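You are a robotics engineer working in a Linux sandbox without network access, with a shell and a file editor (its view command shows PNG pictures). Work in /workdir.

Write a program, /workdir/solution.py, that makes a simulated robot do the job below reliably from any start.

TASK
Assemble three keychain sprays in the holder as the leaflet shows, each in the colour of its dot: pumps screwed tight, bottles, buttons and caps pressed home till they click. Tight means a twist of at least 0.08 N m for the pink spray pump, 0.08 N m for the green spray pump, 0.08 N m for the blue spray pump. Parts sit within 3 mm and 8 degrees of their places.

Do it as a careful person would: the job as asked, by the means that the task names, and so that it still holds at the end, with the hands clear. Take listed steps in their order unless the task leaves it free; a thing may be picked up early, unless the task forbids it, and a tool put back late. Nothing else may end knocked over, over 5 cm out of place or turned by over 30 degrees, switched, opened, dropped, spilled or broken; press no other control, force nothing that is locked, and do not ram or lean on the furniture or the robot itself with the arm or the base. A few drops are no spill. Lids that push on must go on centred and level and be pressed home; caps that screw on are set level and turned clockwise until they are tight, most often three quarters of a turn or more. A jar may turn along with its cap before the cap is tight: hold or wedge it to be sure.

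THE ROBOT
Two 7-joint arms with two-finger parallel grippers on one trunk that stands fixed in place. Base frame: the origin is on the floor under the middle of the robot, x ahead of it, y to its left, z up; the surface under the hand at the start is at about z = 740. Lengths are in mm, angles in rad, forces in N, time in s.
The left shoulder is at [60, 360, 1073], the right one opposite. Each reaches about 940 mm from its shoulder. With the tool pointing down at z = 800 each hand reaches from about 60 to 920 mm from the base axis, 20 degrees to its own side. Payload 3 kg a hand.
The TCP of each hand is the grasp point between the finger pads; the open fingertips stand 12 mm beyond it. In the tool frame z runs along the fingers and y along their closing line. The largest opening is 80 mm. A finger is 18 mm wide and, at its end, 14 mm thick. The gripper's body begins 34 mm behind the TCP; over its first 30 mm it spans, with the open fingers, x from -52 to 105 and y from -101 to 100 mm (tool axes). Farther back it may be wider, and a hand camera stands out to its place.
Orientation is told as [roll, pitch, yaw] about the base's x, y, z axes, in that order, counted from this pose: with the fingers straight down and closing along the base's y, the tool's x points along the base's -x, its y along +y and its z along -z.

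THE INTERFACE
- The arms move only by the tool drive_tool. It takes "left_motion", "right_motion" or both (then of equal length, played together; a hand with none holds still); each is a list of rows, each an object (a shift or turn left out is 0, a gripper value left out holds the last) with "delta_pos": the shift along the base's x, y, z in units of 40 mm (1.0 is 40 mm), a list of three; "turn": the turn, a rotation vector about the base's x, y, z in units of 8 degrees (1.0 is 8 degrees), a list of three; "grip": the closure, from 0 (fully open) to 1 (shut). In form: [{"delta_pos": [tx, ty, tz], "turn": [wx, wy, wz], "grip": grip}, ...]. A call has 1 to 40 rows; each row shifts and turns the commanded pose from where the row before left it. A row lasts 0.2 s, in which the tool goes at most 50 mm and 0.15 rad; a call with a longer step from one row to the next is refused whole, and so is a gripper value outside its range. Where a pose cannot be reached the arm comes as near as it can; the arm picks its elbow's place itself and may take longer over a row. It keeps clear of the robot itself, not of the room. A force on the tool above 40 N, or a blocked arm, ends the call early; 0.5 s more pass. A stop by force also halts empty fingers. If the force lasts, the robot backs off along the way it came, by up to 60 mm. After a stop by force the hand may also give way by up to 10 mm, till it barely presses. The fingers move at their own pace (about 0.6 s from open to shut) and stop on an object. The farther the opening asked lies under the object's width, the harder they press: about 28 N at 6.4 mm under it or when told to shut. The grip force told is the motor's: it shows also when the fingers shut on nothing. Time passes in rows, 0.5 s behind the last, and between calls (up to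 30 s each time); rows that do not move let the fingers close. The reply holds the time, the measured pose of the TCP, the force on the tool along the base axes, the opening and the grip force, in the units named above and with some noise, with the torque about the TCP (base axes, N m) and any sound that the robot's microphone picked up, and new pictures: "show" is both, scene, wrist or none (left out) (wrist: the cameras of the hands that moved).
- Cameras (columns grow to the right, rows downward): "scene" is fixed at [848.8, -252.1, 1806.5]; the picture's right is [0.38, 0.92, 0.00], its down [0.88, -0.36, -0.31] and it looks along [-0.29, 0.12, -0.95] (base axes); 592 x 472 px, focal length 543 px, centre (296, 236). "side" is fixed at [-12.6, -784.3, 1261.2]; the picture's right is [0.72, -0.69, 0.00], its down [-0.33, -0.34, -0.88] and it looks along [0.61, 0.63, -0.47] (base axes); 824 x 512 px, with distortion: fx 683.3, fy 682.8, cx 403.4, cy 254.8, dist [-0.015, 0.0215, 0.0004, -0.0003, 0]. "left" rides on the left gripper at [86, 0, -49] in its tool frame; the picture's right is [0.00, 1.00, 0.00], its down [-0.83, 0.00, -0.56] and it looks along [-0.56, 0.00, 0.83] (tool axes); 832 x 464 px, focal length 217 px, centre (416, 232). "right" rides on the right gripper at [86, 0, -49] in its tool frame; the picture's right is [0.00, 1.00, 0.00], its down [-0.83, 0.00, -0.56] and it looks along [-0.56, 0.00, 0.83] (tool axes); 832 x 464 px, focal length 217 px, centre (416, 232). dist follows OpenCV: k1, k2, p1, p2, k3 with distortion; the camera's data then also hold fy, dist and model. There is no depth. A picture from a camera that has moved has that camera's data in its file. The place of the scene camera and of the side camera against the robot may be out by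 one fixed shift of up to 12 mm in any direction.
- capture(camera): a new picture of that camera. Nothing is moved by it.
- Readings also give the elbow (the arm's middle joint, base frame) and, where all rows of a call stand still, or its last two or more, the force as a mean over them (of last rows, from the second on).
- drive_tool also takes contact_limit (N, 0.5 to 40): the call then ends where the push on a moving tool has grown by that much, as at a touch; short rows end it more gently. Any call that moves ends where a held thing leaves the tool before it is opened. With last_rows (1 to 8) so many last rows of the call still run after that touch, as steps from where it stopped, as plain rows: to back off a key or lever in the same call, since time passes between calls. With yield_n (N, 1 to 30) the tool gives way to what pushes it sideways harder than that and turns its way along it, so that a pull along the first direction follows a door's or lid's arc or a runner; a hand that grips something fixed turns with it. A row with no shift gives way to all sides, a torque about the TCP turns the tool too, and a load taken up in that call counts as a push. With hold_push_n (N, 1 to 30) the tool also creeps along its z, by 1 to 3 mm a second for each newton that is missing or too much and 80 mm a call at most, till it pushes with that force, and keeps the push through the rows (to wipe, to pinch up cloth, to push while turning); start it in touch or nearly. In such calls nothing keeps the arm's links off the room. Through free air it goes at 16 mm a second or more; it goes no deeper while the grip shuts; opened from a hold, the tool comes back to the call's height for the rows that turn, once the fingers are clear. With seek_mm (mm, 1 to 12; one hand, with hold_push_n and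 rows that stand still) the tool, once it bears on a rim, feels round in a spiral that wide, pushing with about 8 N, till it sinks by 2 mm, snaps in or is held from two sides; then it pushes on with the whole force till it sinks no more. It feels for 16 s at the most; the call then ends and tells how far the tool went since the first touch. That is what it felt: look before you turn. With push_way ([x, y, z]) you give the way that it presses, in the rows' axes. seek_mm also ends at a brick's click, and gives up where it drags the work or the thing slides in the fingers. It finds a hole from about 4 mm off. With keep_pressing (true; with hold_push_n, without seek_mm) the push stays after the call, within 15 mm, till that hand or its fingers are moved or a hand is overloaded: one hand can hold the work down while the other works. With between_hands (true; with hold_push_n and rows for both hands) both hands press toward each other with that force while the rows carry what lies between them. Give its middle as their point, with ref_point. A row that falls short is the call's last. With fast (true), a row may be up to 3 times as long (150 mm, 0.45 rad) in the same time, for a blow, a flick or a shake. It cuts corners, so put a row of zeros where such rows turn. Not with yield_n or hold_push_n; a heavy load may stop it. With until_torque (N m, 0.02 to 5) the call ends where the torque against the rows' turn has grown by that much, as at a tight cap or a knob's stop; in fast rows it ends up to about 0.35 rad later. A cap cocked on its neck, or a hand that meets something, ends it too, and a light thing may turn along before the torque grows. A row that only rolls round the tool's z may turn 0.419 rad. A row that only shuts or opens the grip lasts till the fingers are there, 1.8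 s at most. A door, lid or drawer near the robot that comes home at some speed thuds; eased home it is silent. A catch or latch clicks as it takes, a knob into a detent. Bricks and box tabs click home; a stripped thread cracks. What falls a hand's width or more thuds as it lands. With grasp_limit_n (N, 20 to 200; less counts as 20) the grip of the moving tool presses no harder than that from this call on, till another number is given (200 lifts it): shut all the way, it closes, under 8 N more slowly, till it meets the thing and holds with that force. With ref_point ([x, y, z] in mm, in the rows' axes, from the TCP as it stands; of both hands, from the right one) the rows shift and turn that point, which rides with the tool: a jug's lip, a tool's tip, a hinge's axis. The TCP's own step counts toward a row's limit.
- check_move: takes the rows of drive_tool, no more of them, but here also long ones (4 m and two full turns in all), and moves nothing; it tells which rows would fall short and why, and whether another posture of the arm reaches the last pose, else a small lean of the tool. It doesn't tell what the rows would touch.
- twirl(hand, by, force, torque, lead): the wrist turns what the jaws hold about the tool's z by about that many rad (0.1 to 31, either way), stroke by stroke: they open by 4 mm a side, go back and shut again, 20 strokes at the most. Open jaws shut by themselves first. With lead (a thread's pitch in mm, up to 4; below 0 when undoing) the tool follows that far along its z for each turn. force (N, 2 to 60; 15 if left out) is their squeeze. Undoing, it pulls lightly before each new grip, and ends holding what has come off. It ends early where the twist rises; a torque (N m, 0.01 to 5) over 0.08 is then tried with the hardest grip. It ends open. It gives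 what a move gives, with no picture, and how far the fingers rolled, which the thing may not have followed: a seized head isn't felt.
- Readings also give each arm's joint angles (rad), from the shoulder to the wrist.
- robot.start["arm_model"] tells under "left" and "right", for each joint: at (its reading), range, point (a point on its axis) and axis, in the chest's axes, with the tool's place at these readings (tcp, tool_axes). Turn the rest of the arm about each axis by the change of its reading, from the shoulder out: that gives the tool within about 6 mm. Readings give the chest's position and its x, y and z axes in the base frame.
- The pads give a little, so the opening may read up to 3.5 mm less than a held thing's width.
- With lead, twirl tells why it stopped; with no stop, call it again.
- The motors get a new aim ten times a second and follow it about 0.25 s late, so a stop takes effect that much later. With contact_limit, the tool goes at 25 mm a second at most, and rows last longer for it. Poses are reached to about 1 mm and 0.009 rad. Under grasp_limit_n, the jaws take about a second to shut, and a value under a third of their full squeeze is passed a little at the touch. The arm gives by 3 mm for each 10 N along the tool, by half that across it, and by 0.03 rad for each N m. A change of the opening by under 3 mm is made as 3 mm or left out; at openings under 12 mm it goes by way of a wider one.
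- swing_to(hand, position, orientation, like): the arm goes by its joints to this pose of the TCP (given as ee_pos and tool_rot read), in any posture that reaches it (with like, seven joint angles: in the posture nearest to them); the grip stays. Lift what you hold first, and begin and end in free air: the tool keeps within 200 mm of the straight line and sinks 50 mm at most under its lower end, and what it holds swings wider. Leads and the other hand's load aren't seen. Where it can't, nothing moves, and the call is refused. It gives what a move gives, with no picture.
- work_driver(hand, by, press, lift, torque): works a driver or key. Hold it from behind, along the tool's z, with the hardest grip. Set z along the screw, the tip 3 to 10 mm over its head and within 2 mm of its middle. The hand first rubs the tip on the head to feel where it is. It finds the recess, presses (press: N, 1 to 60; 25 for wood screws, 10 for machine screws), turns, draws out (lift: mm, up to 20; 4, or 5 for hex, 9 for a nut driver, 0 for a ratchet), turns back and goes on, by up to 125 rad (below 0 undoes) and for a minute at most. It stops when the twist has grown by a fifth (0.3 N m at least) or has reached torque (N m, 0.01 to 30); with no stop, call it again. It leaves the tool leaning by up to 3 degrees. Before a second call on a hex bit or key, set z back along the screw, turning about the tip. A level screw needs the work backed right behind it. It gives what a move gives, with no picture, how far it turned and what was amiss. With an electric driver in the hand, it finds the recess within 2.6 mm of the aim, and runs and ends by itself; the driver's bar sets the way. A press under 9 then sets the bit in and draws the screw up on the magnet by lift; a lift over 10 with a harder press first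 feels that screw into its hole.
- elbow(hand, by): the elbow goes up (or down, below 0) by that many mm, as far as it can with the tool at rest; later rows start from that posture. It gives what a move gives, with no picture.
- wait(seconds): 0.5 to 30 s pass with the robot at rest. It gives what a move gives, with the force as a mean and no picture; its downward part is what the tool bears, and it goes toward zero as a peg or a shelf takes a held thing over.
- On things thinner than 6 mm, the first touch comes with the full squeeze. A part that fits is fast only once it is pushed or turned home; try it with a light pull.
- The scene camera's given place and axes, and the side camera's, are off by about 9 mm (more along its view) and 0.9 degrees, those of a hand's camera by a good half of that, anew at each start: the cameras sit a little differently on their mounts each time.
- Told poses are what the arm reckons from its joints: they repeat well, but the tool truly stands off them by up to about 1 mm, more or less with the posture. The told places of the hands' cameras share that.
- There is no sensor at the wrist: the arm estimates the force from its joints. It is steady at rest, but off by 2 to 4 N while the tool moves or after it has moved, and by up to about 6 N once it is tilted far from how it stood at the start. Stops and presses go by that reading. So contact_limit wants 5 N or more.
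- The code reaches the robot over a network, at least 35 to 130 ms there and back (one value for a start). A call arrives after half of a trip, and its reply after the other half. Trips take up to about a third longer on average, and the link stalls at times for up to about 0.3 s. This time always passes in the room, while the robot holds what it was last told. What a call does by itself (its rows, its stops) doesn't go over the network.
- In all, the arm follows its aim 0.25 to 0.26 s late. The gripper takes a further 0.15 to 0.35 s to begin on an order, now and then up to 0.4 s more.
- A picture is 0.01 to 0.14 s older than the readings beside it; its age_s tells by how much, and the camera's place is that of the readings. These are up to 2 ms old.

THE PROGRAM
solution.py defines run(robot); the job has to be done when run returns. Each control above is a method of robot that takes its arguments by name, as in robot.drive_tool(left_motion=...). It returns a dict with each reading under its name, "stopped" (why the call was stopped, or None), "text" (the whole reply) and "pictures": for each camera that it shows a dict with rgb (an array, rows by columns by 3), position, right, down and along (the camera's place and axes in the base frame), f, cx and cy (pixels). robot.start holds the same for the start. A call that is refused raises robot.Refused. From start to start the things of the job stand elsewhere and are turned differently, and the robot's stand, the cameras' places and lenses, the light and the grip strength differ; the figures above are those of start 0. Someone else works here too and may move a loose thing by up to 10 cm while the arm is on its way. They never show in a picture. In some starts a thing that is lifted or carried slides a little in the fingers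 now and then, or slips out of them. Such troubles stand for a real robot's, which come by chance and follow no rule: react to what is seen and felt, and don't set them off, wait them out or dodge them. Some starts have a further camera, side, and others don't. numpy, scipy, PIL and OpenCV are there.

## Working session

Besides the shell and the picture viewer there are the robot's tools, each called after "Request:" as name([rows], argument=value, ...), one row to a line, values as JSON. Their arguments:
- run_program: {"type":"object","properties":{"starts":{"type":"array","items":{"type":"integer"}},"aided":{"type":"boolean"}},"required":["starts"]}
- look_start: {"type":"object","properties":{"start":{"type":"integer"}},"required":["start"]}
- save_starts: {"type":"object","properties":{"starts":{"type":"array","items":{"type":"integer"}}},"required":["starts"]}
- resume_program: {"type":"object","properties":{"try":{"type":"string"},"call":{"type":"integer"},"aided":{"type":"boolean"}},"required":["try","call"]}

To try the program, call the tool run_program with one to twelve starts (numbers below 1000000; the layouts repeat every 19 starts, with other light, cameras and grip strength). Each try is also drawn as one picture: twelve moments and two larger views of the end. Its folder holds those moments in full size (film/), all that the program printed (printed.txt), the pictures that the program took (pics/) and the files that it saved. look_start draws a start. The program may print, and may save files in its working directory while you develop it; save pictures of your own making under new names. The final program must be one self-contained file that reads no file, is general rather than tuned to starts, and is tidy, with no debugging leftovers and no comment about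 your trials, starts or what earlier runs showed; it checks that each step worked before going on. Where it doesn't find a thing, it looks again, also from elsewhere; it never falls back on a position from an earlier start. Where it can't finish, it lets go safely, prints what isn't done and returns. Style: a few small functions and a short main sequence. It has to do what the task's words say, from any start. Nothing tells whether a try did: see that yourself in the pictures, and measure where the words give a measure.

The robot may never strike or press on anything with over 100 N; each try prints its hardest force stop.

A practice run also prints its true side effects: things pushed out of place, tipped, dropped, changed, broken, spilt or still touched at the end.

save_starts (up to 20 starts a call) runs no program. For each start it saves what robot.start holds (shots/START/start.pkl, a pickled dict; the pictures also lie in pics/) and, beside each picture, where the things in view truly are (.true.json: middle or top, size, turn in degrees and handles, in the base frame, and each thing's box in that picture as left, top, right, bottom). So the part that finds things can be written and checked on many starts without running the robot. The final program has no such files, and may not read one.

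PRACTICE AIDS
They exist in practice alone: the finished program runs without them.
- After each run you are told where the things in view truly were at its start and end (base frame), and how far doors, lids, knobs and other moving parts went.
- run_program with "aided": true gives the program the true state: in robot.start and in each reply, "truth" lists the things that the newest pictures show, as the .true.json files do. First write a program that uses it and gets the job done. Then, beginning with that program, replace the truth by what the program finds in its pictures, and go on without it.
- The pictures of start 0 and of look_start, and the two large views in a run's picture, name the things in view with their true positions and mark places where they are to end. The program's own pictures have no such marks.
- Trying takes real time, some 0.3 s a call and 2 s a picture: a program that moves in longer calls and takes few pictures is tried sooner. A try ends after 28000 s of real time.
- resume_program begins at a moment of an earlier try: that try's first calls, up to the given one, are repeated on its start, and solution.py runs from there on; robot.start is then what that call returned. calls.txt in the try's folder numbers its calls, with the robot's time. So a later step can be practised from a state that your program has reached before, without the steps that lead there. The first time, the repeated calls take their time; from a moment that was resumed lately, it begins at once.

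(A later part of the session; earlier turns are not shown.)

```bash
cd /workdir && cat src/d_arm.py src/d_parts.py
```

```text
# ------------------------------------------------------------------ the arms

SWING = np.array([0.9] * 6 + [1.7])     # the most that each joint turns in one swing (rad)


class Trouble(Exception):
    """A step did not go as it should."""


class NoWay(Trouble):
    """An arm cannot get to a pose."""


class Joints:
    """An arm's kinematics, for many postures at once."""

    def __init__(self, start, name):
        model = start['arm_model'][name]
        chest = shift(*start['chest position'])
        chest[:3, :3] = np.transpose(start['chest axes'])
        self.zero, (self.low, self.high) = np.array(model['at']), np.transpose(model['range'])
        self.points = apply(chest, model['point'])
        self.axes = model['axis'] / norm(model['axis'], axis=1, keepdims=True) @ chest[:3, :3].T
        self.cross = np.cross(np.eye(3), self.axes[:, None])
        self.tool = shift(*model['tcp'])
        self.tool[:3, :3] = Rotation.from_matrix(np.transpose(model['tool_axes'])).as_matrix()
        self.tool = chest @ self.tool

    def forward(self, postures):
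        """The tool's poses, and the joints' points and axes."""
        a = (postures - self.zero)[:, :, None, None]
        turns = np.eye(3) + np.sin(a) * self.cross + (1 - np.cos(a)) * (self.cross @ self.cross)
        T, points, axes = np.tile(np.eye(4), (len(a), 1, 1)), [], []
        for j in range(7):
            points.append(T[:, :3, :3] @ self.points[j] + T[:, :3, 3])
            axes.append(T[:, :3, :3] @ self.axes[j])
            T[:, :3, :3] = T[:, :3, :3] @ turns[:, j]
            T[:, :3, 3] = points[-1] - T[:, :3, :3] @ self.points[j]
        return T @ self.tool, np.stack(points, 1), np.stack(axes, 1)

    def solve(self, goal, seeds):
        """The postures, found from the seeds, that put the tool at the goal."""
        q = np.clip(seeds, self.low, self.high)
        for _ in range(24):
            T, points, axes = self.forward(q)
            turn = Rotation.from_matrix(goal[:3, :3] @ T[:, :3, :3].transpose(0, 2, 1)).as_rotvec()
            error = np.c_[(goal[:3, 3] - T[:, :3, 3]) / 300, turn]
            done = norm(error, axis=1) < 2e-3
            if done.all():
                break
            J = np.concatenate([np.cross(axes, T[:, None, :3, 3] - points) / 300, axes], 2)
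            step = (J @ np.linalg.solve(J.transpose(0, 2, 1) @ J + 1e-3 * np.eye(6), error[..., None]))[..., 0]
            step *= np.minimum(1, 0.5 / (np.abs(step).max(1, keepdims=True) + 1e-9))
            q = np.clip(q + step, self.low + 0.15, self.high - 0.15)
        return q[done]

    def link_gap(self, postures, solids):
        """How far the elbow, the forearm and the wrist stay from the solids."""
        _, points, axes = self.forward(postures)
        elbow, wrist = points[:, 3], points[:, 5]
        balls = [(elbow, 125), ((elbow + wrist) / 2, 105), (wrist + 65 * axes[:, 5], 70),
                 (wrist - 65 * axes[:, 5], 70), (wrist, 80)]
        return np.min([distance(centre, solids) - radius for centre, radius in balls], axis=0)


class Arm:
    def __init__(self, bench, name):
        self.bench, self.robot, self.name = bench, bench.robot, name
        self.side = 1 if name == 'left' else -1
        self.rest = shift(400, self.side * 400, 1040) @ DOWN
        self.joints = Joints(self.robot.start, name)
        self.bias = np.eye(4)       # from this arm's reckoning to the bench as both arms know it
        self.mount = inv(self.tool) @ camera_pose(self.robot.start['pictures'][name])
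        self.fix = np.eye(4)        # where the camera truly sits, against its told pose
        self.white = None           # the camera's colour cast
        self.part = None            # the part in the hand,
        self.hold = None            # the tool's pose in that part's frame,
        self.held_width = 0         # and the opening with which it was taken

    def reading(self, name):
        return np.array(self.bench.readings[f'{self.name}_{name}'], float)

    @property
    def tool(self):
        T = shift(*self.reading('ee_pos'))
        T[:3, :3] = Rotation.from_euler('xyz', self.reading('tool_rot')).as_matrix()
        return self.bias @ T @ DOWN

    @property
    def width(self):
        return float(self.reading('grip_width'))

    def load(self):
        return moved(inv(self.hold), self.part.kind.solids) if self.part else []

    def body(self):
        return moved(self.tool, PALM + fingers(self.width) + self.load())

    def look(self):
        view = View(self.robot.capture(camera=self.name)['pictures'][self.name], self.white)
        view.camera, view.tool = self.bias @ view.told @ self.fix, self.bias @ view.told @ inv(self.mount)
        view.hand = moved(view.tool, PALM[:1] + fingers(self.width))
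        return view

    def call(self, control, **arguments):
        reply = getattr(self.robot, control)(**arguments)
        self.bench.readings.update(reply)
        heard = ' '.join(line for line in reply['text'].splitlines() if line.startswith('heard'))
        self.bench.clicks += heard.count('snap') - heard.count('pop')
        if 'blocked' in (reply['stopped'] or ''):
            raise Trouble(f'the {self.name} arm was blocked')
        if self.part and self.width < max(self.held_width - 4, self.held_width / 3):
            part, self.part = self.part, None
            raise Trouble(f'the {part} slipped out of the hand')
        return reply

    def drive(self, rows, **options):
        return self.call('drive_tool', **{f'{self.name}_motion': rows}, **options)

    def line(self, goal, speed=120, **options):
        """Go straight to a pose of the tool, and tell whether something stopped it."""
        way, turn = goal[:3, 3] - self.tool[:3, 3], turn_between(self.tool, goal)
        count = int(min(40, max(norm(way) / (0.2 * speed), norm(turn) / 6) + 1))
        row = {'delta_pos': (way / count / 40).tolist(), 'turn': (turn / count / 8).tolist()}
        return bool(self.drive([row] * count, **options)['stopped'])

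    def grip(self, opening, squeeze=200):
        if abs(opening - self.width) > 2 or opening == 0:
            self.drive([{'grip': 1 - opening / 80}], grasp_limit_n=squeeze)

    def pinch(self, part, hold, least, most):
        """Shut the fingers on a part, and check by their opening that they have it."""
        self.grip(0, part.kind.squeeze)
        if not max(least - 4, 0.6) < self.width < most + 2:
            raise Trouble(f'the fingers missed the {part}')
        self.part, self.hold, self.held_width, part.pose = part, hold, self.width, None

    def let_go(self, spare=12):
        self.part = None
        self.grip(min(self.width + spare, 80))

    def link_gap(self, postures):
        return self.joints.link_gap(postures, self.bench.furniture + moved(self.bench.other(self).rest, [RESTING_ARM]))

    def posture(self, goal, near=None):
        """An easy posture for a pose of the tool, elbow up and clear of the room, and its cost; or None."""
        near = self.reading('joint angles') if near is None else near
        toward = np.radians(heading(goal[:3, 3] - self.joints.points[0])) * self.joints.axes[0, 2]
        seeds = [near] + [(toward - 0.6 * swivel, 0.3, swivel, 2.0, bend, 0.9, roll)
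                          for swivel in (-0.7, 0, 0.7) for bend in (-1, 0, 1) for roll in (-2.6, -0.8, 1)]
        q = self.joints.solve(goal, np.array(seeds))
        q = q[np.abs(q[:, 2]) < 0.9]
        gap = self.link_gap(q) if len(q) else np.zeros(0)
        q, gap = q[gap > 5], gap[gap > 5]
        if len(q) == 0:
            return None, np.inf
        spare = np.minimum(q - self.joints.low, self.joints.high - q)
        cost = (0.3 * np.abs(q - near).max(1) + 0.5 * q[:, 2] ** 2 + 0.5 * (q[:, 0] - toward) ** 2
                + 0.15 * q[:, 4] ** 2 + np.exp(-gap / 20) + np.exp(2 - spare / 0.12).sum(1))
        return q[np.argmin(cost)], cost.min()

    def reaches(self, goal):
        return self.posture(goal)[1] < 5

    def bother(self, goal):
        """A rough cost of turning the hand to a pose; it cannot roll through the side where its camera points inward."""
        now, then = [(self.side * heading(-T[:3, 0]) - 110) % 360 for T in (self.tool, goal)]
        return abs(then - now) / 400 + (abs(then - 200) / 200) ** 4

    def way_is_free(self, start, end):
        """Whether a swing between two postures keeps clear of things, the more so away from its ends."""
        steps = np.linspace(start, end, int(np.abs(end - start).max() / 0.02) + 3)
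        tools, links, things = self.joints.forward(steps)[0], self.link_gap(steps), self.bench.obstacles(self)
        points = np.concatenate([PALM_SKIN[::3], skin(fingers(self.width) + self.load(), 8)])
        from_ends = norm(tools[:, None, :3, 3] - tools[[0, -1], :3, 3], axis=2).min(1)
        needs = gap_to(apply(tools[0], points), things, 6.3) - 0.3 + np.clip((from_ends - 40) / 6, 0, 12)
        return (links[1:].min() > min(0, links[0] - 1) and
                all(gap_to(apply(T, points), things, need + 1) > need for T, need in zip(tools[1:-1], needs[1:-1])))

    def routes(self, goal, end):
        """Lists of postures that lead to the goal: straight, then by way of higher poses, then by the place of rest."""
        yield [end]
        for height in (110, 160, 220, 280):
            over = [self.posture(shift(z=max(0, HOLDER_TOP + height - T[2, 3])) @ T, q)[0]
                    for T, q in ((self.tool, None), (goal, end))]
            yield from ([over[0], end], [over[1], end], over + [end])
        aside = self.posture(self.rest)[0]
        yield from ([aside, end], [over[0], aside, over[1], end])

    def route_is_free(self, route):
        return all(q is not None for q in route) and all(map(self.way_is_free, [self.reading('joint angles')] + route, route))

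    def swing_by_joints(self, posture, tool):
        angles = Rotation.from_matrix((tool @ DOWN)[:3, :3]).as_euler('xyz')
        return self.call('swing_to', hand=self.name, position=tool[:3, 3].tolist(), orientation=angles.tolist(),
                         like=posture.tolist())['stopped']

    def follow(self, route, goal):
        """Go through the postures in short swings, which keep to the way that was checked; go back if one is stopped."""
        postures = [self.reading('joint angles')]
        for q in route:
            postures += list(np.linspace(postures[-1], q, int((np.abs(q - postures[-1]) / SWING).max()) + 2)[1:])
        tools = self.joints.forward(np.array(postures))[0]
        tools[[0, -1]] = inv(self.bias) @ [self.tool, goal]
        for last, step in pairwise(zip(postures, tools)):
            if self.swing_by_joints(*step):
                self.swing_by_joints(*last)
                raise Trouble(f'the {self.name} arm was stopped on its way')

    def swing(self, goal):
        """Go to a pose through free air."""
        end = self.posture(goal)[0]
        for route in islice(filter(self.route_is_free, [] if end is None else self.routes(goal, end)), 2):
            with suppress(self.robot.Refused):
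                return self.follow(route, goal)
        raise NoWay(f'the {self.name} arm has no free way')

    def park(self):
        if norm((self.tool - self.rest)[:3, 3]) > 10:
            self.swing(self.rest)



# ------------------------------------------------------------------ finding the parts

CELL = 3.5


class Part:
    def __init__(self, kind, colour, where=None):
        self.kind, self.colour, self.pose = kind, colour, where
        self.fitted = False
        self.chances = 2        # to move it out of a tight corner before its turn

    def __str__(self):
        return f'{self.colour} {self.kind.name}'

    def solids(self):
        return [] if self.pose is None else moved(self.pose, self.kind.solids)


def outline(view, shapes):
    """Points on the outline of the shapes in a view, their pixels and the outline's normals there."""
    hulls, found = [], []
    for points in shapes:
        pixels = view.project(points)
        order = cv2.convexHull(np.float32(pixels), returnPoints=False)[:, 0]
        ring = np.c_[points, pixels][np.r_[order, order[0]]]
        edges = np.diff(ring, axis=0)
        lengths = norm(edges[:, 3:], axis=1) + 1e-9
        normals = edges[:, [4, 3]] * (1, -1) / lengths[:, None]
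        ends = np.cumsum(lengths)
        count = int(np.clip(ends[-1] / 2, 8, 90))
        along = (np.arange(count) + 0.5) * ends[-1] / count
        i = np.searchsorted(ends, along)
        points = ring[i + 1, :3] - edges[i, :3] * ((ends[i] - along) / lengths[i])[:, None]
        hulls.append((normals, (normals * ring[1:, 3:]).sum(1)))
        found.append(np.c_[points, view.project(points), normals[i]])
    for i, j in permutations(range(len(shapes)), 2):
        beyond = found[i][:, 3:5] + found[i][:, 5:]
        found[i] = found[i][(beyond @ hulls[j][0].T - hulls[j][1]).max(1) > 0.5]
    return np.split(np.concatenate(found), (3, 5), axis=1)


def edge_misses(view, colour, pixels, normals, reach):
    """How far out the colour's edge lies from each outline point, whether there is one, and whether that can be told."""
    line = pixels[:, None] + np.linspace(-reach, reach, 13)[:, None] * normals[:, None]
    labels = view.labels_at(line)
    own = labels == COLOURS.index(colour)
    told = own[:, :3].any(1) | (labels[:, :7] < 0).all(1)
    edge = own[:, :4].any(1) & ~own[:, -2:].any(1)
    cover = own.mean(1)
    if reach < 3.5:
        tint = view.sample(line) @ TINTS[colour]
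        inner, outer = tint[:, :5].max(1, keepdims=True), tint[:, -2:].mean(1, keepdims=True)
        share = np.clip(((tint - outer) / np.maximum(inner - outer, 1) - 0.15) / 0.7, 0, 1)
        share = np.maximum.accumulate(share[:, ::-1], axis=1)
        cover = np.where(edge, share.mean(1), cover)
    return (cover - 0.5) * 2 * reach * 13 / 12, edge, told


def best_views(part, views, others):
    """The nearest views of the part, each with the solids that may hide it and those of its colour in line with it."""
    middle, size = part.pose[None, :3, 3], max(norm(shape, axis=1).max() for shape in part.kind.shapes) + 8
    solids, chosen = [s for _, s in others], []
    for view in sorted(views, key=lambda view: norm(view.eye - middle)):
        if view.inside(view.project(middle[0]), 5 - size / 2) and len(chosen) < 6:
            front = in_the_way(middle, view.eye, solids, size)[:, 0]
            line = in_the_way(2 * middle - view.eye, view.eye, solids, size)[:, 0]
            blockers = [s for s, hides in zip(solids, front) if hides]
            if view.sees(apply(part.pose, part.kind.shapes[0][::9]), blockers).mean() > 0.2:
                chosen.append((view, blockers, [s for (colour, s), on in zip(others, line) if on and colour == part.colour]))
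    return chosen


def fit(part, views, others=(), slack=(20, 20, 20, 30, 30, 30), axes=np.eye(3), reaches=(7, 5, 3, 3)):
    """Move the part so that its outline lies on its colour's edges, and tell what share of it then does.

    slack is how far it may shift along and turn about the axes; others are (colour, solid) round it.
    """
    start, stiff, views = part.pose, 1 / np.r_[slack, 0.3], best_views(part, views, others)
    for reach in reaches:
        slopes, misses, good = [np.zeros((0, 7))], [[]], [[]]
        for view, blockers, alike in views:
            points, pixels, normals = outline(view, [apply(part.pose, shape) for shape in part.kind.shapes])
            unit = max(1, part.kind.blur * view.f / norm(view.eye - part.pose[:3, 3]))
            miss, edge, told = edge_misses(view, part.colour, pixels, normals * unit, reach)
            told &= view.sees(points, blockers) & ~in_the_way(2 * points - view.eye, view.eye, alike).any(0)
            q = apply(inv(view.camera), points)
            slope = np.c_[normals, -(normals * q[:, :2]).sum(1) / q[:, 2]] * view.f / unit / q[:, 2:] @ view.camera[:3, :3].T
            twist = np.radians(np.cross(points - part.pose[:3, 3], slope))
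            if part.kind in (PUMP, BUTTON, CAP):
                twist -= np.outer(twist @ part.pose[:3, 2], part.pose[:3, 2])
            slopes.append(np.c_[slope @ axes, twist @ axes, np.ones(len(q))][told])
            misses.append(miss[told])
            good.append(edge[told] | (reach > 3.5))
        slopes, misses, good = map(np.concatenate, (slopes, misses, good))
        gone, step = np.r_[(part.pose - start)[:3, 3] @ axes, turn_between(start, part.pose) @ axes, 0], np.zeros(7)
        for _ in range(4):
            weights = 0.5 * good / (1 + ((misses - slopes @ step) / (0.7 if reach < 3.5 else reach / 2)) ** 2)
            step = np.linalg.solve(slopes.T * weights @ slopes + np.diag(stiff ** 2),
                                   slopes.T @ (weights * misses) - stiff ** 2 * gone)
        part.pose = pose(part.pose[:3, 3] + axes @ step[:3], axes @ step[3:6]) @ shift(*-part.pose[:3, 3]) @ part.pose
    return (good * np.exp(-(misses - slopes @ step) ** 2 / 2)).sum() / (len(good) + 25)


def tube_scores(views, middle, axes):
    """For each axis of a pump, how clearly a thin line shows where its tube would then be (0 to 1)."""
    points = middle - np.linspace(18, 66, 9)[:, None] * axes[:, None]
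    total, count = np.zeros((2, len(axes)))
    for view, blockers, _ in views:
        across = np.cross(axes, middle - view.eye)
        across *= max(1, norm(middle - view.eye) / view.f) / norm(across, axis=1, keepdims=True)
        strip = points[:, :, None] + np.arange(-5, 6)[:, None] * across[:, None, None]
        grey = np.log(view.sample(view.project(strip)).mean(-1) + 8)
        left, right = grey[..., 3:-3] - grey[..., :-6], grey[..., 3:-3] - grey[..., 6:]
        ridge = np.maximum(np.minimum(left, right), -0.6 * np.maximum(left, right)).max(-1)
        seen = view.sees(points.reshape(-1, 3), blockers).reshape(ridge.shape)
        total += (np.clip(ridge / 0.12, 0, 1) * seen).sum(1)
        count += seen.sum(1)
    return total / (count + 5)


def variants(part, views, others):
    """The poses about the part's middle that its main piece cannot tell apart, each with what else speaks for it."""
    T, middle = part.pose, part.pose[:3, 3]
    if part.kind is PUMP:
        poses = np.array([pose(middle, (0, 0, yaw)) @ spin(y=tilt) for yaw in range(0, 360, 4) for tilt in (90, 80, 100)])
        scores = tube_scores(best_views(part, views, others), middle, poses[:, :3, 2]).reshape(-1, 3) * (1, 0.8, 0.8)
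        best = scores.max(1)
        peaks = np.flatnonzero(best == ndimage.maximum_filter1d(best, 15, mode='wrap'))
        return [(poses[3 * i + scores[i].argmax()], 0.4 * min(best[i], 0.8) - 0.2) for i in sorted(peaks, key=best.item)[-3:]]
    if part.kind is COLLAR:
        poses = [T @ spin(z=yaw) for yaw in range(0, 360, 5)]
        tabs = np.array([apply(U, list(product((15, 17, 19), (-2, 0, 2), [0]))) for U in poses])
        cover = [(view.labels_at(view.project(tabs)) == COLOURS.index(part.colour)).mean(1) for view in views]
        return [(poses[np.argmax(np.sum(cover, axis=0))], 0)]
    return [(T, 0)] + [(T @ spin(x=180), 0)] * (part.kind is BOTTLE)


def trial(part, guess, views, others):
    """How well the part, near a guessed pose, explains the views, and its pose then."""
    part, results = Part(part.kind, part.colour, guess), []
    if part.kind in (PUMP, COLLAR):
        fit(part, views, others, slack=(20, 20, 20, 1, 1, 1), reaches=(7, 4))
    for part.pose, bonus in variants(part, views, others):
        share = fit(part, views, others, slack=(20, 20, 20) + (2 if part.kind is PUMP else 10,) * 3)
        results.append((share + bonus, part.pose))
    return max(results, key=first)


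def coloured_space(bench, views):
    """For each colour, the points over the table that show it in nearly all views that see them."""
    grid = np.mgrid[-231:225:CELL, -548:540:CELL, -25:34:CELL].reshape(3, -1).T
    points, votes, space = apply(bench.holder, grid), np.zeros((4, len(grid)), np.uint8), {}
    for view in views:
        votes[view.labels_at(view.project(points)), np.arange(len(grid))] += 1
    for number, colour in enumerate(COLOURS):
        some = points[votes[number] >= min(3, len(views))]
        some = some[(distance(some, bench.furniture) > 1) & (distance(some, moved(bench.holder, LEAFLET + CLUTTER)) > 7)]
        yes, no = np.zeros((2, len(some)))
        for view in views:
            labels, seen = view.labels_at(view.project(some)), view.sees(some, bench.screens)
            yes += seen & (labels == number)
            no += seen & (labels < 0)
        space[colour] = some[(yes >= 2) & (no <= 0.2 * yes)]
    return space


def clumps(points):
    if len(points) == 0:
        return []
    cells = tuple(np.int_((points - points.min(0)) / (1.1 * CELL)).T)
    filled = np.zeros(np.max(cells, axis=1) + 1, bool)
    filled[cells] = True
    numbers = ndimage.label(filled)[0][cells]
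    return [points[numbers == n] for n in np.flatnonzero(np.bincount(numbers) >= 8)]


def guesses(kind, clump):
    """The few resting poses in which the kind of part best fills a clump."""
    solids = kind.solids[:len(kind.shapes)]
    volume = sum(2 * s.half[2] * (4 * s.half[0] * s.half[1] - 0.86 * s.radius ** 2) for s in solids) / CELL ** 3
    if not 0.25 < len(clump) / volume < 8:
        return []
    thin = max(1, len(clump) // 300)
    points, ranked = clump[::thin], []
    for tilt in (0, 90):
        tries = []
        for yaw in range(0, 180 if tilt else 90 if kind.square else 1, 15):
            T = pose(points.mean(0), (0, 0, yaw)) @ spin(y=tilt)
            for reach in (8, 4, 1):
                inside = distance(points, moved(T, solids)) < reach
                T[:3, 3] = points[inside].mean(0) if inside.any() else T[:3, 3]
            common = min(inside.sum() * thin, volume)
            tries.append((common / (len(clump) + volume - common), T))
        ranked.append(max(tries, key=first))
    best = max(ranked, key=first)[0]
    return [T for overlap, T in ranked if overlap > max(0.2, 0.7 * best)][:1 if kind is PUMP else 2]


def search(bench, views):
    """Give each part that has no pose the clump of its colour which it explains best."""
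    for colour, space in coloured_space(bench, views).items():
        kin, tried = [part for part in bench.parts if part.colour == colour], {}
        while True:
            space = space[distance(space, [s for part in kin for s in part.solids()]) > 4]
            options = []
            for part, clump in product([part for part in kin if part.pose is None], clumps(space)):
                key = str(part), clump.tobytes()
                if key not in tried:
                    tried[key] = [trial(part, T, views, bench.round(part)) for T in guesses(part.kind, clump)]
                options += [(share, T, part) for share, T in tried[key]]
            share, T, part = max(options, key=first, default=(0, None, None))
            if share < 0.33:
                break
            part.pose, part.share = T, share
            part.rival = max([s for s, U, p in options if p is not part and norm(U[:3, 3] - T[:3, 3]) < 12], default=0)
            part.flip = max([s for s, U, p in options if p is part and (angle(U[:3, 2], T[:3, 2]) > 40 or norm(U[:3, 3] - T[:3, 3]) > 12)], default=0)
```

```bash
cd /workdir && cat src/e_bench.py src/f_grasp.py
```

```text
# ------------------------------------------------------------------ the bench

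class Bench:
    """The robot's two arms and what is known about the things in front of them."""

    def __init__(self, robot):
        self.robot, self.readings = robot, dict(robot.start)
        self.arms = [Arm(self, 'left'), Arm(self, 'right')]
        self.holder, self.dots = None, {}
        self.floor = self.fixtures = self.furniture = self.screens = []
        self.surveys = self.clicks = 0
        self.parts = [Part(kind, colour) for kind in KINDS for colour in COLOURS]

    def other(self, arm):
        return self.arms[arm is self.arms[0]]

    def nearest_arms(self, part):
        return sorted(self.arms, key=lambda arm: -arm.side * part.pose[1, 3])

    def things(self, but=None):
        """What stands on or round the table."""
        return self.fixtures + [s for part in self.parts if part is not but for s in part.solids()]

    def obstacles(self, arm):
        return self.floor + self.things() + self.other(arm).body()

    def seat(self, part):
        return self.holder @ shift(0, self.dots[part.colour][1], part.kind.seat) @ spin(z=180)

    def round(self, part):
        """What may hide the part in a picture, each solid with its colour."""
        return ([(None, s) for s in self.screens] +
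                [(p.colour, s) for p in self.parts if p is not part for s in p.solids()[:len(p.kind.shapes)]])

    def set_holder(self, holder):
        self.holder = holder
        self.floor, self.fixtures = moved(holder, [TABLE, MAT]), moved(holder, [HOLDER, WALL] + RACK + LEAFLET + CLUTTER + POSTS)
        self.furniture, self.screens = self.floor + self.fixtures, moved(holder, [HOLDER] + RACK + LEAFLET + CLUTTER)
        for arm in self.arms:
            arm.rest[1, 3] = holder[1, 3] - 50 + arm.side * 470


def find_holder(bench):
    """Find the row of dots in the first pictures, or else in new ones from higher up."""
    def views():
        pictures = bench.robot.start['pictures']
        yield from (View(pictures[name]) for name in ('right', 'left', 'scene'))
        for (x, y), arm in product(((480, 180), (400, 260), (560, 160)), bench.arms):
            arm.swing(shift(x, arm.side * y, 1020) @ DOWN)
            yield arm.look()

    row = next(filter(None, map(dot_row, views())), None)
    if row is None:
        raise Trouble('the holder was not found')
    order = sorted(COLOURS, key=lambda colour: row[colour][1])
    along = row[order[2]] - row[order[0]]
    bench.set_holder(pose(row[order[1]], (0, 0, heading(along) - 90)) @ shift(x=DOT_TO_POCKET))
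    bench.dots = {colour: (-DOT_TO_POCKET, DOT_PITCH * i, 0) for i, colour in enumerate(order, -1)}


def view_from(arm, tools):
    """A picture from the first of the poses that the arm can take."""
    arm.grip(80)
    for tool in islice((T for T in tools if room([T], 80, arm.bench.obstacles(arm)) > 10 and arm.reaches(T)), 3):
        with suppress(NoWay):
            arm.swing(tool)
            return arm.look()
    raise NoWay(f'the {arm.name} arm finds no place to look from')


def tour(bench, arm):
    """Pictures of the arm's half of the bench and of the holder, from all sides and each time from a little elsewhere."""
    views, (dx, dy, height) = [], ((0, 0, 180), (25, 40, 200), (-20, -30, 195))[bench.surveys % 3]
    bench.other(arm).park()
    for x, y, yaw in ((-170, 270, 0), (-150, 0, 0), (-40, -120, 65), (160, 250, 180), (100, 430, -85), (-70, 190, -65)):
        eye = bench.holder @ shift(x + dx, arm.side * (y + dy), height)
        with suppress(NoWay):
            views.append(view_from(arm, eye @ spin(z=arm.side * (yaw + np.array([0, 25, -25, 50, -50]))) @ shift(x=86) @ DOWN))
    return views


def measure_holder(bench, tours):
    """Calibrate both hand cameras on the holder's dots, and make the arms agree on where it stands."""
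    found = [calibrate(views, bench.holder, bench.dots) for views in tours]
    if any(result is None for result in found):
        raise Trouble("the holder's dots were not seen well enough")
    (_, left), (_, right) = found
    bench.set_holder(pose((left + right)[:3, 3] / 2, turn_between(left, right) / 2) @ shift(*-left[:3, 3]) @ left)
    for arm, views, (fix, holder) in zip(bench.arms, tours, found):
        arm.fix, arm.bias = fix, shift(*(bench.holder - holder)[:3, 3])
        arm.white = np.median([view.white for view in views], axis=0)
        for view in views:
            view.camera = arm.bias @ view.camera


def survey(bench):
    """Look over the whole bench and find every part that is not fitted yet."""
    if bench.holder is None:
        find_holder(bench)
    tours = [tour(bench, arm) for arm in bench.arms]
    bench.surveys += 1
    if bench.arms[0].white is None:
        measure_holder(bench, tours)
    for part in bench.parts:
        part.pose = part.pose if part.fitted else None
    views = tours[0] + tours[1]
    for colour in COLOURS:
        part = next((part for part in bench.parts if part.colour == colour and not part.fitted), None)
        if part and bench.surveys > 1:
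            share, T = trial(part, bench.seat(part), views, bench.round(part))
            part.pose = T if share > 0.5 and abs(T[2, 3] - bench.seat(part)[2, 3] - 3) < 5 else None
    search(bench, views)


# ------------------------------------------------------------------ choosing a grasp

# The use is to 'fit' the part, to 'pass' it to the other hand, or only to 'move' it to where it can be taken better.
# reach is the open tool's pose in the part's frame, and hold the same once the fingers have shut.
Grasp = namedtuple('Grasp', 'cost use reach hold opening')
APPROACH = 45
TUBE = 3.3


def from_top(tips, roll):
    return spin(z=roll) @ shift(z=tips + 12) @ DOWN


def rolls(kind):
    return range(0, 360, 90 if kind.square else 10)


@cache
def square_grasps(kind):
    """The grasps that hold a part squarely: from its top to fit it, and from its side or foot to pass it on."""
    found = [(0.4 * higher + kind.faces_dot * min(abs(roll - 180) / 25, 2.5), 'fit',
              from_top(kind.tips + higher, roll), kind.width)
             for roll in rolls(kind) for higher in ((0,) if kind is COLLAR else (0, 4))]
    for roll, lean, (depth, cost) in product(rolls(kind), range(75, 181, 15), ((9, 0), (7, 0.2), (5, 0.6))):
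        hold = spin(z=roll) @ spin(y=-lean) @ DOWN @ shift(z=depth - 12)
        top = apply(hold, [(-9, 0, 12), (9, 0, 12)])[:, 2].max()
        for lower in {PUMP: (0, 15), COLLAR: ()}.get(kind, [0]):
            found.append((2 + cost + abs(lean - 90) / 60 + lower / 15, 'pass', shift(z=kind.split - lower - top) @ hold,
                          TUBE if kind is PUMP else kind.width))
    return [Grasp(cost + tight, use, hold, hold, max(width + spare, 13))
            for cost, use, hold, width in found for spare, tight in ((14, 0), (8, 1))]


def handles(kind):
    """Where a part can be pinched at all: a cost, a frame whose y is the closing line, and whether it may roll."""
    half = kind.solids[0].half
    spots = [(abs(share), share * half[2]) for share in (-0.6, 0, 0.6)]
    spots += {PUMP: [(0.5, -28), (1, -40), (1.5, -52), (2, -64)], BOTTLE: [(1, 44)]}.get(kind, [])
    found = [(cost, shift(z=z) @ spin(z=roll), not kind.square) for cost, z in spots for roll in rolls(kind)[::1 if kind.square else 3]]
    if kind not in (BOTTLE, COLLAR):
        points = [(7, 0, 3)] if kind is PUMP else [(0, 0, 0), (half[0] - 4, 0, 0)]
        found += [(1 + point[0] / half[0], spin(z=roll) @ shift(*point) @ spin(x=side), False)
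                  for point in points for roll in range(0, 360, 30) for side in (90, -90)]
    return map(np.array, zip(*found))


def crowding(bench, part, tools, openings):
    """A cost, for each of many poses of the hand, of leaning and of coming near things; high where it would touch."""
    tips = ROUGH_FINGERS + np.sign(ROUGH_FINGERS) * (0, 0.5, 0) * np.reshape(openings, (-1, 1, 1))
    hand = np.concatenate([apply(tools, ROUGH_PALM), apply(tools, tips)], 1)
    gap, over = gap_to(hand, bench.things(part), 12), gap_to(hand, bench.floor, 2)
    faults = np.clip([3 - gap, 1.3 - over, 40 * (tools[:, 2, 2] + 0.6)], 0, None).sum(0)
    return 5 * (1 + tools[:, 2, 2]) + 5 * np.exp(-np.maximum(gap, 0) / 4) + 3 * faults


def square_options(bench, part):
    grasps = [grasp for grasp in square_grasps(part.kind) if part.pose[2, :3] @ grasp.reach[:3, 2] < -0.6]
    if not grasps:
        return []
    costs, _, reaches, _, openings = map(np.array, zip(*grasps))
    costs += crowding(bench, part, part.pose @ reaches, openings)
    return [grasp._replace(cost=cost) for cost, grasp in zip(costs, grasps) if cost < 7]


def loose_options(bench, part):
    """Grasps for a part in a tight corner, found by trial; the fingers may meet it askew and draw it in as they shut."""
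    base, frames, rolling = handles(part.kind)
    own, random = skin(part.kind.solids, part.kind.width / 7), np.random.default_rng(bench.surveys)
    low, high = np.array([(-20, -1000, -6, 2.5, -40, -33), (20, 1000, 6, 9, 40, 33)])

    def build(i, x):
        roll, lean, aside, depth, skew, offset = x.T
        hold = frames[i] @ spin(z=roll * rolling[i]) @ spin(y=lean) @ DOWN @ shift(aside, 0, depth - 12)
        return hold @ spin(z=skew) @ shift(y=offset), hold

    def rate(i, x):
        reach, hold = build(i, x)
        between = apply(inv(reach), own)
        swept = (np.abs(between[..., 0]) < 11) & (between[..., 2] < 14)
        opening = np.maximum(2 * (np.abs(between[..., 1]) * swept).max(1) + 9, 13)
        sunk = -gap_to(apply(part.pose @ reach @ inv(hold), own[::7]), bench.floor + bench.things(part), 0)
        cost = (base[i] + (x[:, 2] / 6) ** 2 + ((9 - x[:, 3]) / 5) ** 2 + np.abs(x[:, 4]) / 15 + np.abs(x[:, 5]) / 12
                + 3 * np.clip([sunk - 4, opening - 79], 0, None).sum(0))
        return cost + crowding(bench, part, part.pose @ reach, opening), opening

    i, x = random.integers(len(frames), size=20000), random.uniform(low, high, (20000, 6))
    x[:, 4:] *= random.random((len(x), 2)) < 0.6
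    down = np.flatnonzero((part.pose @ build(i, x)[0])[:, 2, 2] < -0.65)[:2000]
    costs = rate(i[down], x[down])[0]
    keep = np.argsort(costs)[:200]
    i, x, costs = i[down][keep], x[down][keep], costs[keep]
    for scale in np.geomspace(1.5, 0.25, 50):
        step = random.normal(size=x.shape) * (7, 7, 3, 2, 10, 8) * scale * (random.random(x.shape) < 0.5)
        tried = np.clip(x + step, low, high)
        new = rate(i, tried)[0]
        x[new < costs], costs = tried[new < costs], np.minimum(new, costs)
    return [Grasp(cost, 'move', reach, hold, opening)
            for cost, reach, hold, opening in zip(costs, *build(i, x), rate(i, x)[1]) if cost < 14 and opening <= 80]


@cache
def hand_skin(opening):
    return np.concatenate([skin(fingers(opening), 4), PALM_SKIN])


def room(tools, opening, solids, within=15):
    """The least gap between the solids and the hand in these poses."""
    return gap_to(apply(np.array(tools), hand_skin(round(opening))), solids, within).min()


def can_reach(arm, part, tool, opening, back=APPROACH):
    """Whether the hand can come along its fingers to a pose by the part."""
    way, solids = tool @ shift(z=-np.linspace(0, back, 6)), arm.bench.things(part)
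    return (room(way[:1], opening, arm.bench.floor, 1) > 0.7 and room(way, opening, solids, 3) > 2 and
            room(way[-1:], opening, solids, 7) > 6.5 and arm.reaches(way[0]) and arm.reaches(way[-1]))


def way_out(bench, part, tool, hold, width):
    """The poses by which a part is taken into the open: straight back, or sideways from under something."""
    solids, load = bench.things(part), skin(moved(inv(hold), part.kind.solids), 4)
    for back, far, turn in product((14, 35, 85), (0, 35, 70), range(0, 360, 45)):
        start = tool @ shift(z=-back)
        aside = shift(*spin(z=turn)[:3, 0] * far) @ start
        way = np.array([start + (aside - start) * share for share in (0.25, 0.5, 0.75)] + list(shift(z=np.arange(0, 76, 15)) @ aside))
        if (far or not turn) and gap_to(apply(way, load), solids, 2).min() > 1.5 and room(way, width, solids, 2) > 1.5:
            return [start] + [aside] * (far > 0) + [shift(z=50) @ aside]


def best_seat(arm, part, hold):
    """The part's pose on its seat, turned as suits the hand best; or None."""
    seats = arm.bench.seat(part) @ spin(z=np.arange(0, 1 if part.kind.faces_dot else 360, 90))
    costs = crowding(arm.bench, part, seats @ hold, part.kind.width + 12) + [arm.bother(seat @ hold) for seat in seats]
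    return next((seat for seat in seats[np.argsort(costs)] if can_reach(arm, part, seat @ hold, part.kind.width + 12, 70)), None)


def meeting(giver, part, hold):
    """Where the hands pass a part over the mat, both leaning alike: the giver's pose and the taker's hold; or None."""
    bench, kind = giver.bench, part.kind
    taker, solids = bench.other(giver), bench.floor + bench.things(part)
    lean = spin(x=taker.side * angle(hold[:3, 2], (0, 0, -1)) / 2) @ spin(z=taker.side * 90) @ DOWN
    roll = min(rolls(kind), key=lambda roll: (lean @ inv(hold) @ from_top(0, roll))[0, 0])
    giving = moved(hold, PALM + fingers(TUBE if kind is PUMP else kind.width))
    takes = from_top(np.arange(max(kind.tips, kind.split + 1.5), kind.solids[0].half[2] - 3, 0.5)[:24], roll)
    take = next((take for take in takes if room([take], kind.width + 10, giving, 2) > 1.3), None)
    if take is None:
        return None
    for z, x, y in product((100, 130, 160, 200), (-80, -120, -30), (0, -80, 80)):
        give = shift(bench.holder[0, 3] + x, y, HOLDER_TOP + z) @ lean
        where = give @ inv(hold)
        poses = where @ take, give, where @ take @ shift(z=-APPROACH), give @ shift(z=-APPROACH)
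        if room(poses, kind.width + 10, solids) > 12 and gap_to(skin(moved(where, kind.solids), 6), solids) > 15:
            if taker.reaches(poses[0]) and giver.reaches(give) and taker.reaches(poses[2]):
                return give, take


def workable(arm, part, grasp):
    """Whether the arm can take the part so, bring it out, and do with it what the grasp is for."""
    tool = part.pose @ grasp.reach
    if (room([grasp.reach], grasp.opening, part.kind.solids, 1) < 0.5 or not can_reach(arm, part, tool, grasp.opening)
            or not way_out(arm.bench, part, tool, grasp.hold, min(grasp.opening, part.kind.width))):
        return False
    if grasp.use == 'pass':
        place = meeting(arm, part, grasp.hold)
        return place is not None and best_seat(arm.bench.other(arm), part, place[1]) is not None
    return grasp.use == 'move' or best_seat(arm, part, grasp.hold) is not None


def choose(bench, part, grasps):
    """The best arm and grasp, out of some, for the part as it lies; or None."""
    options = [(grasp.cost + handicap + arm.bother(part.pose @ grasp.reach), arm, grasp)
               for arm, handicap in zip(bench.nearest_arms(part), (0, 1.5)) for grasp in grasps
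               if norm(part.pose[:3, 3] - arm.joints.points[0]) < 940]
    return next(((arm, grasp) for _, arm, grasp in sorted(options, key=first)[:120] if workable(arm, part, grasp)), None)
```

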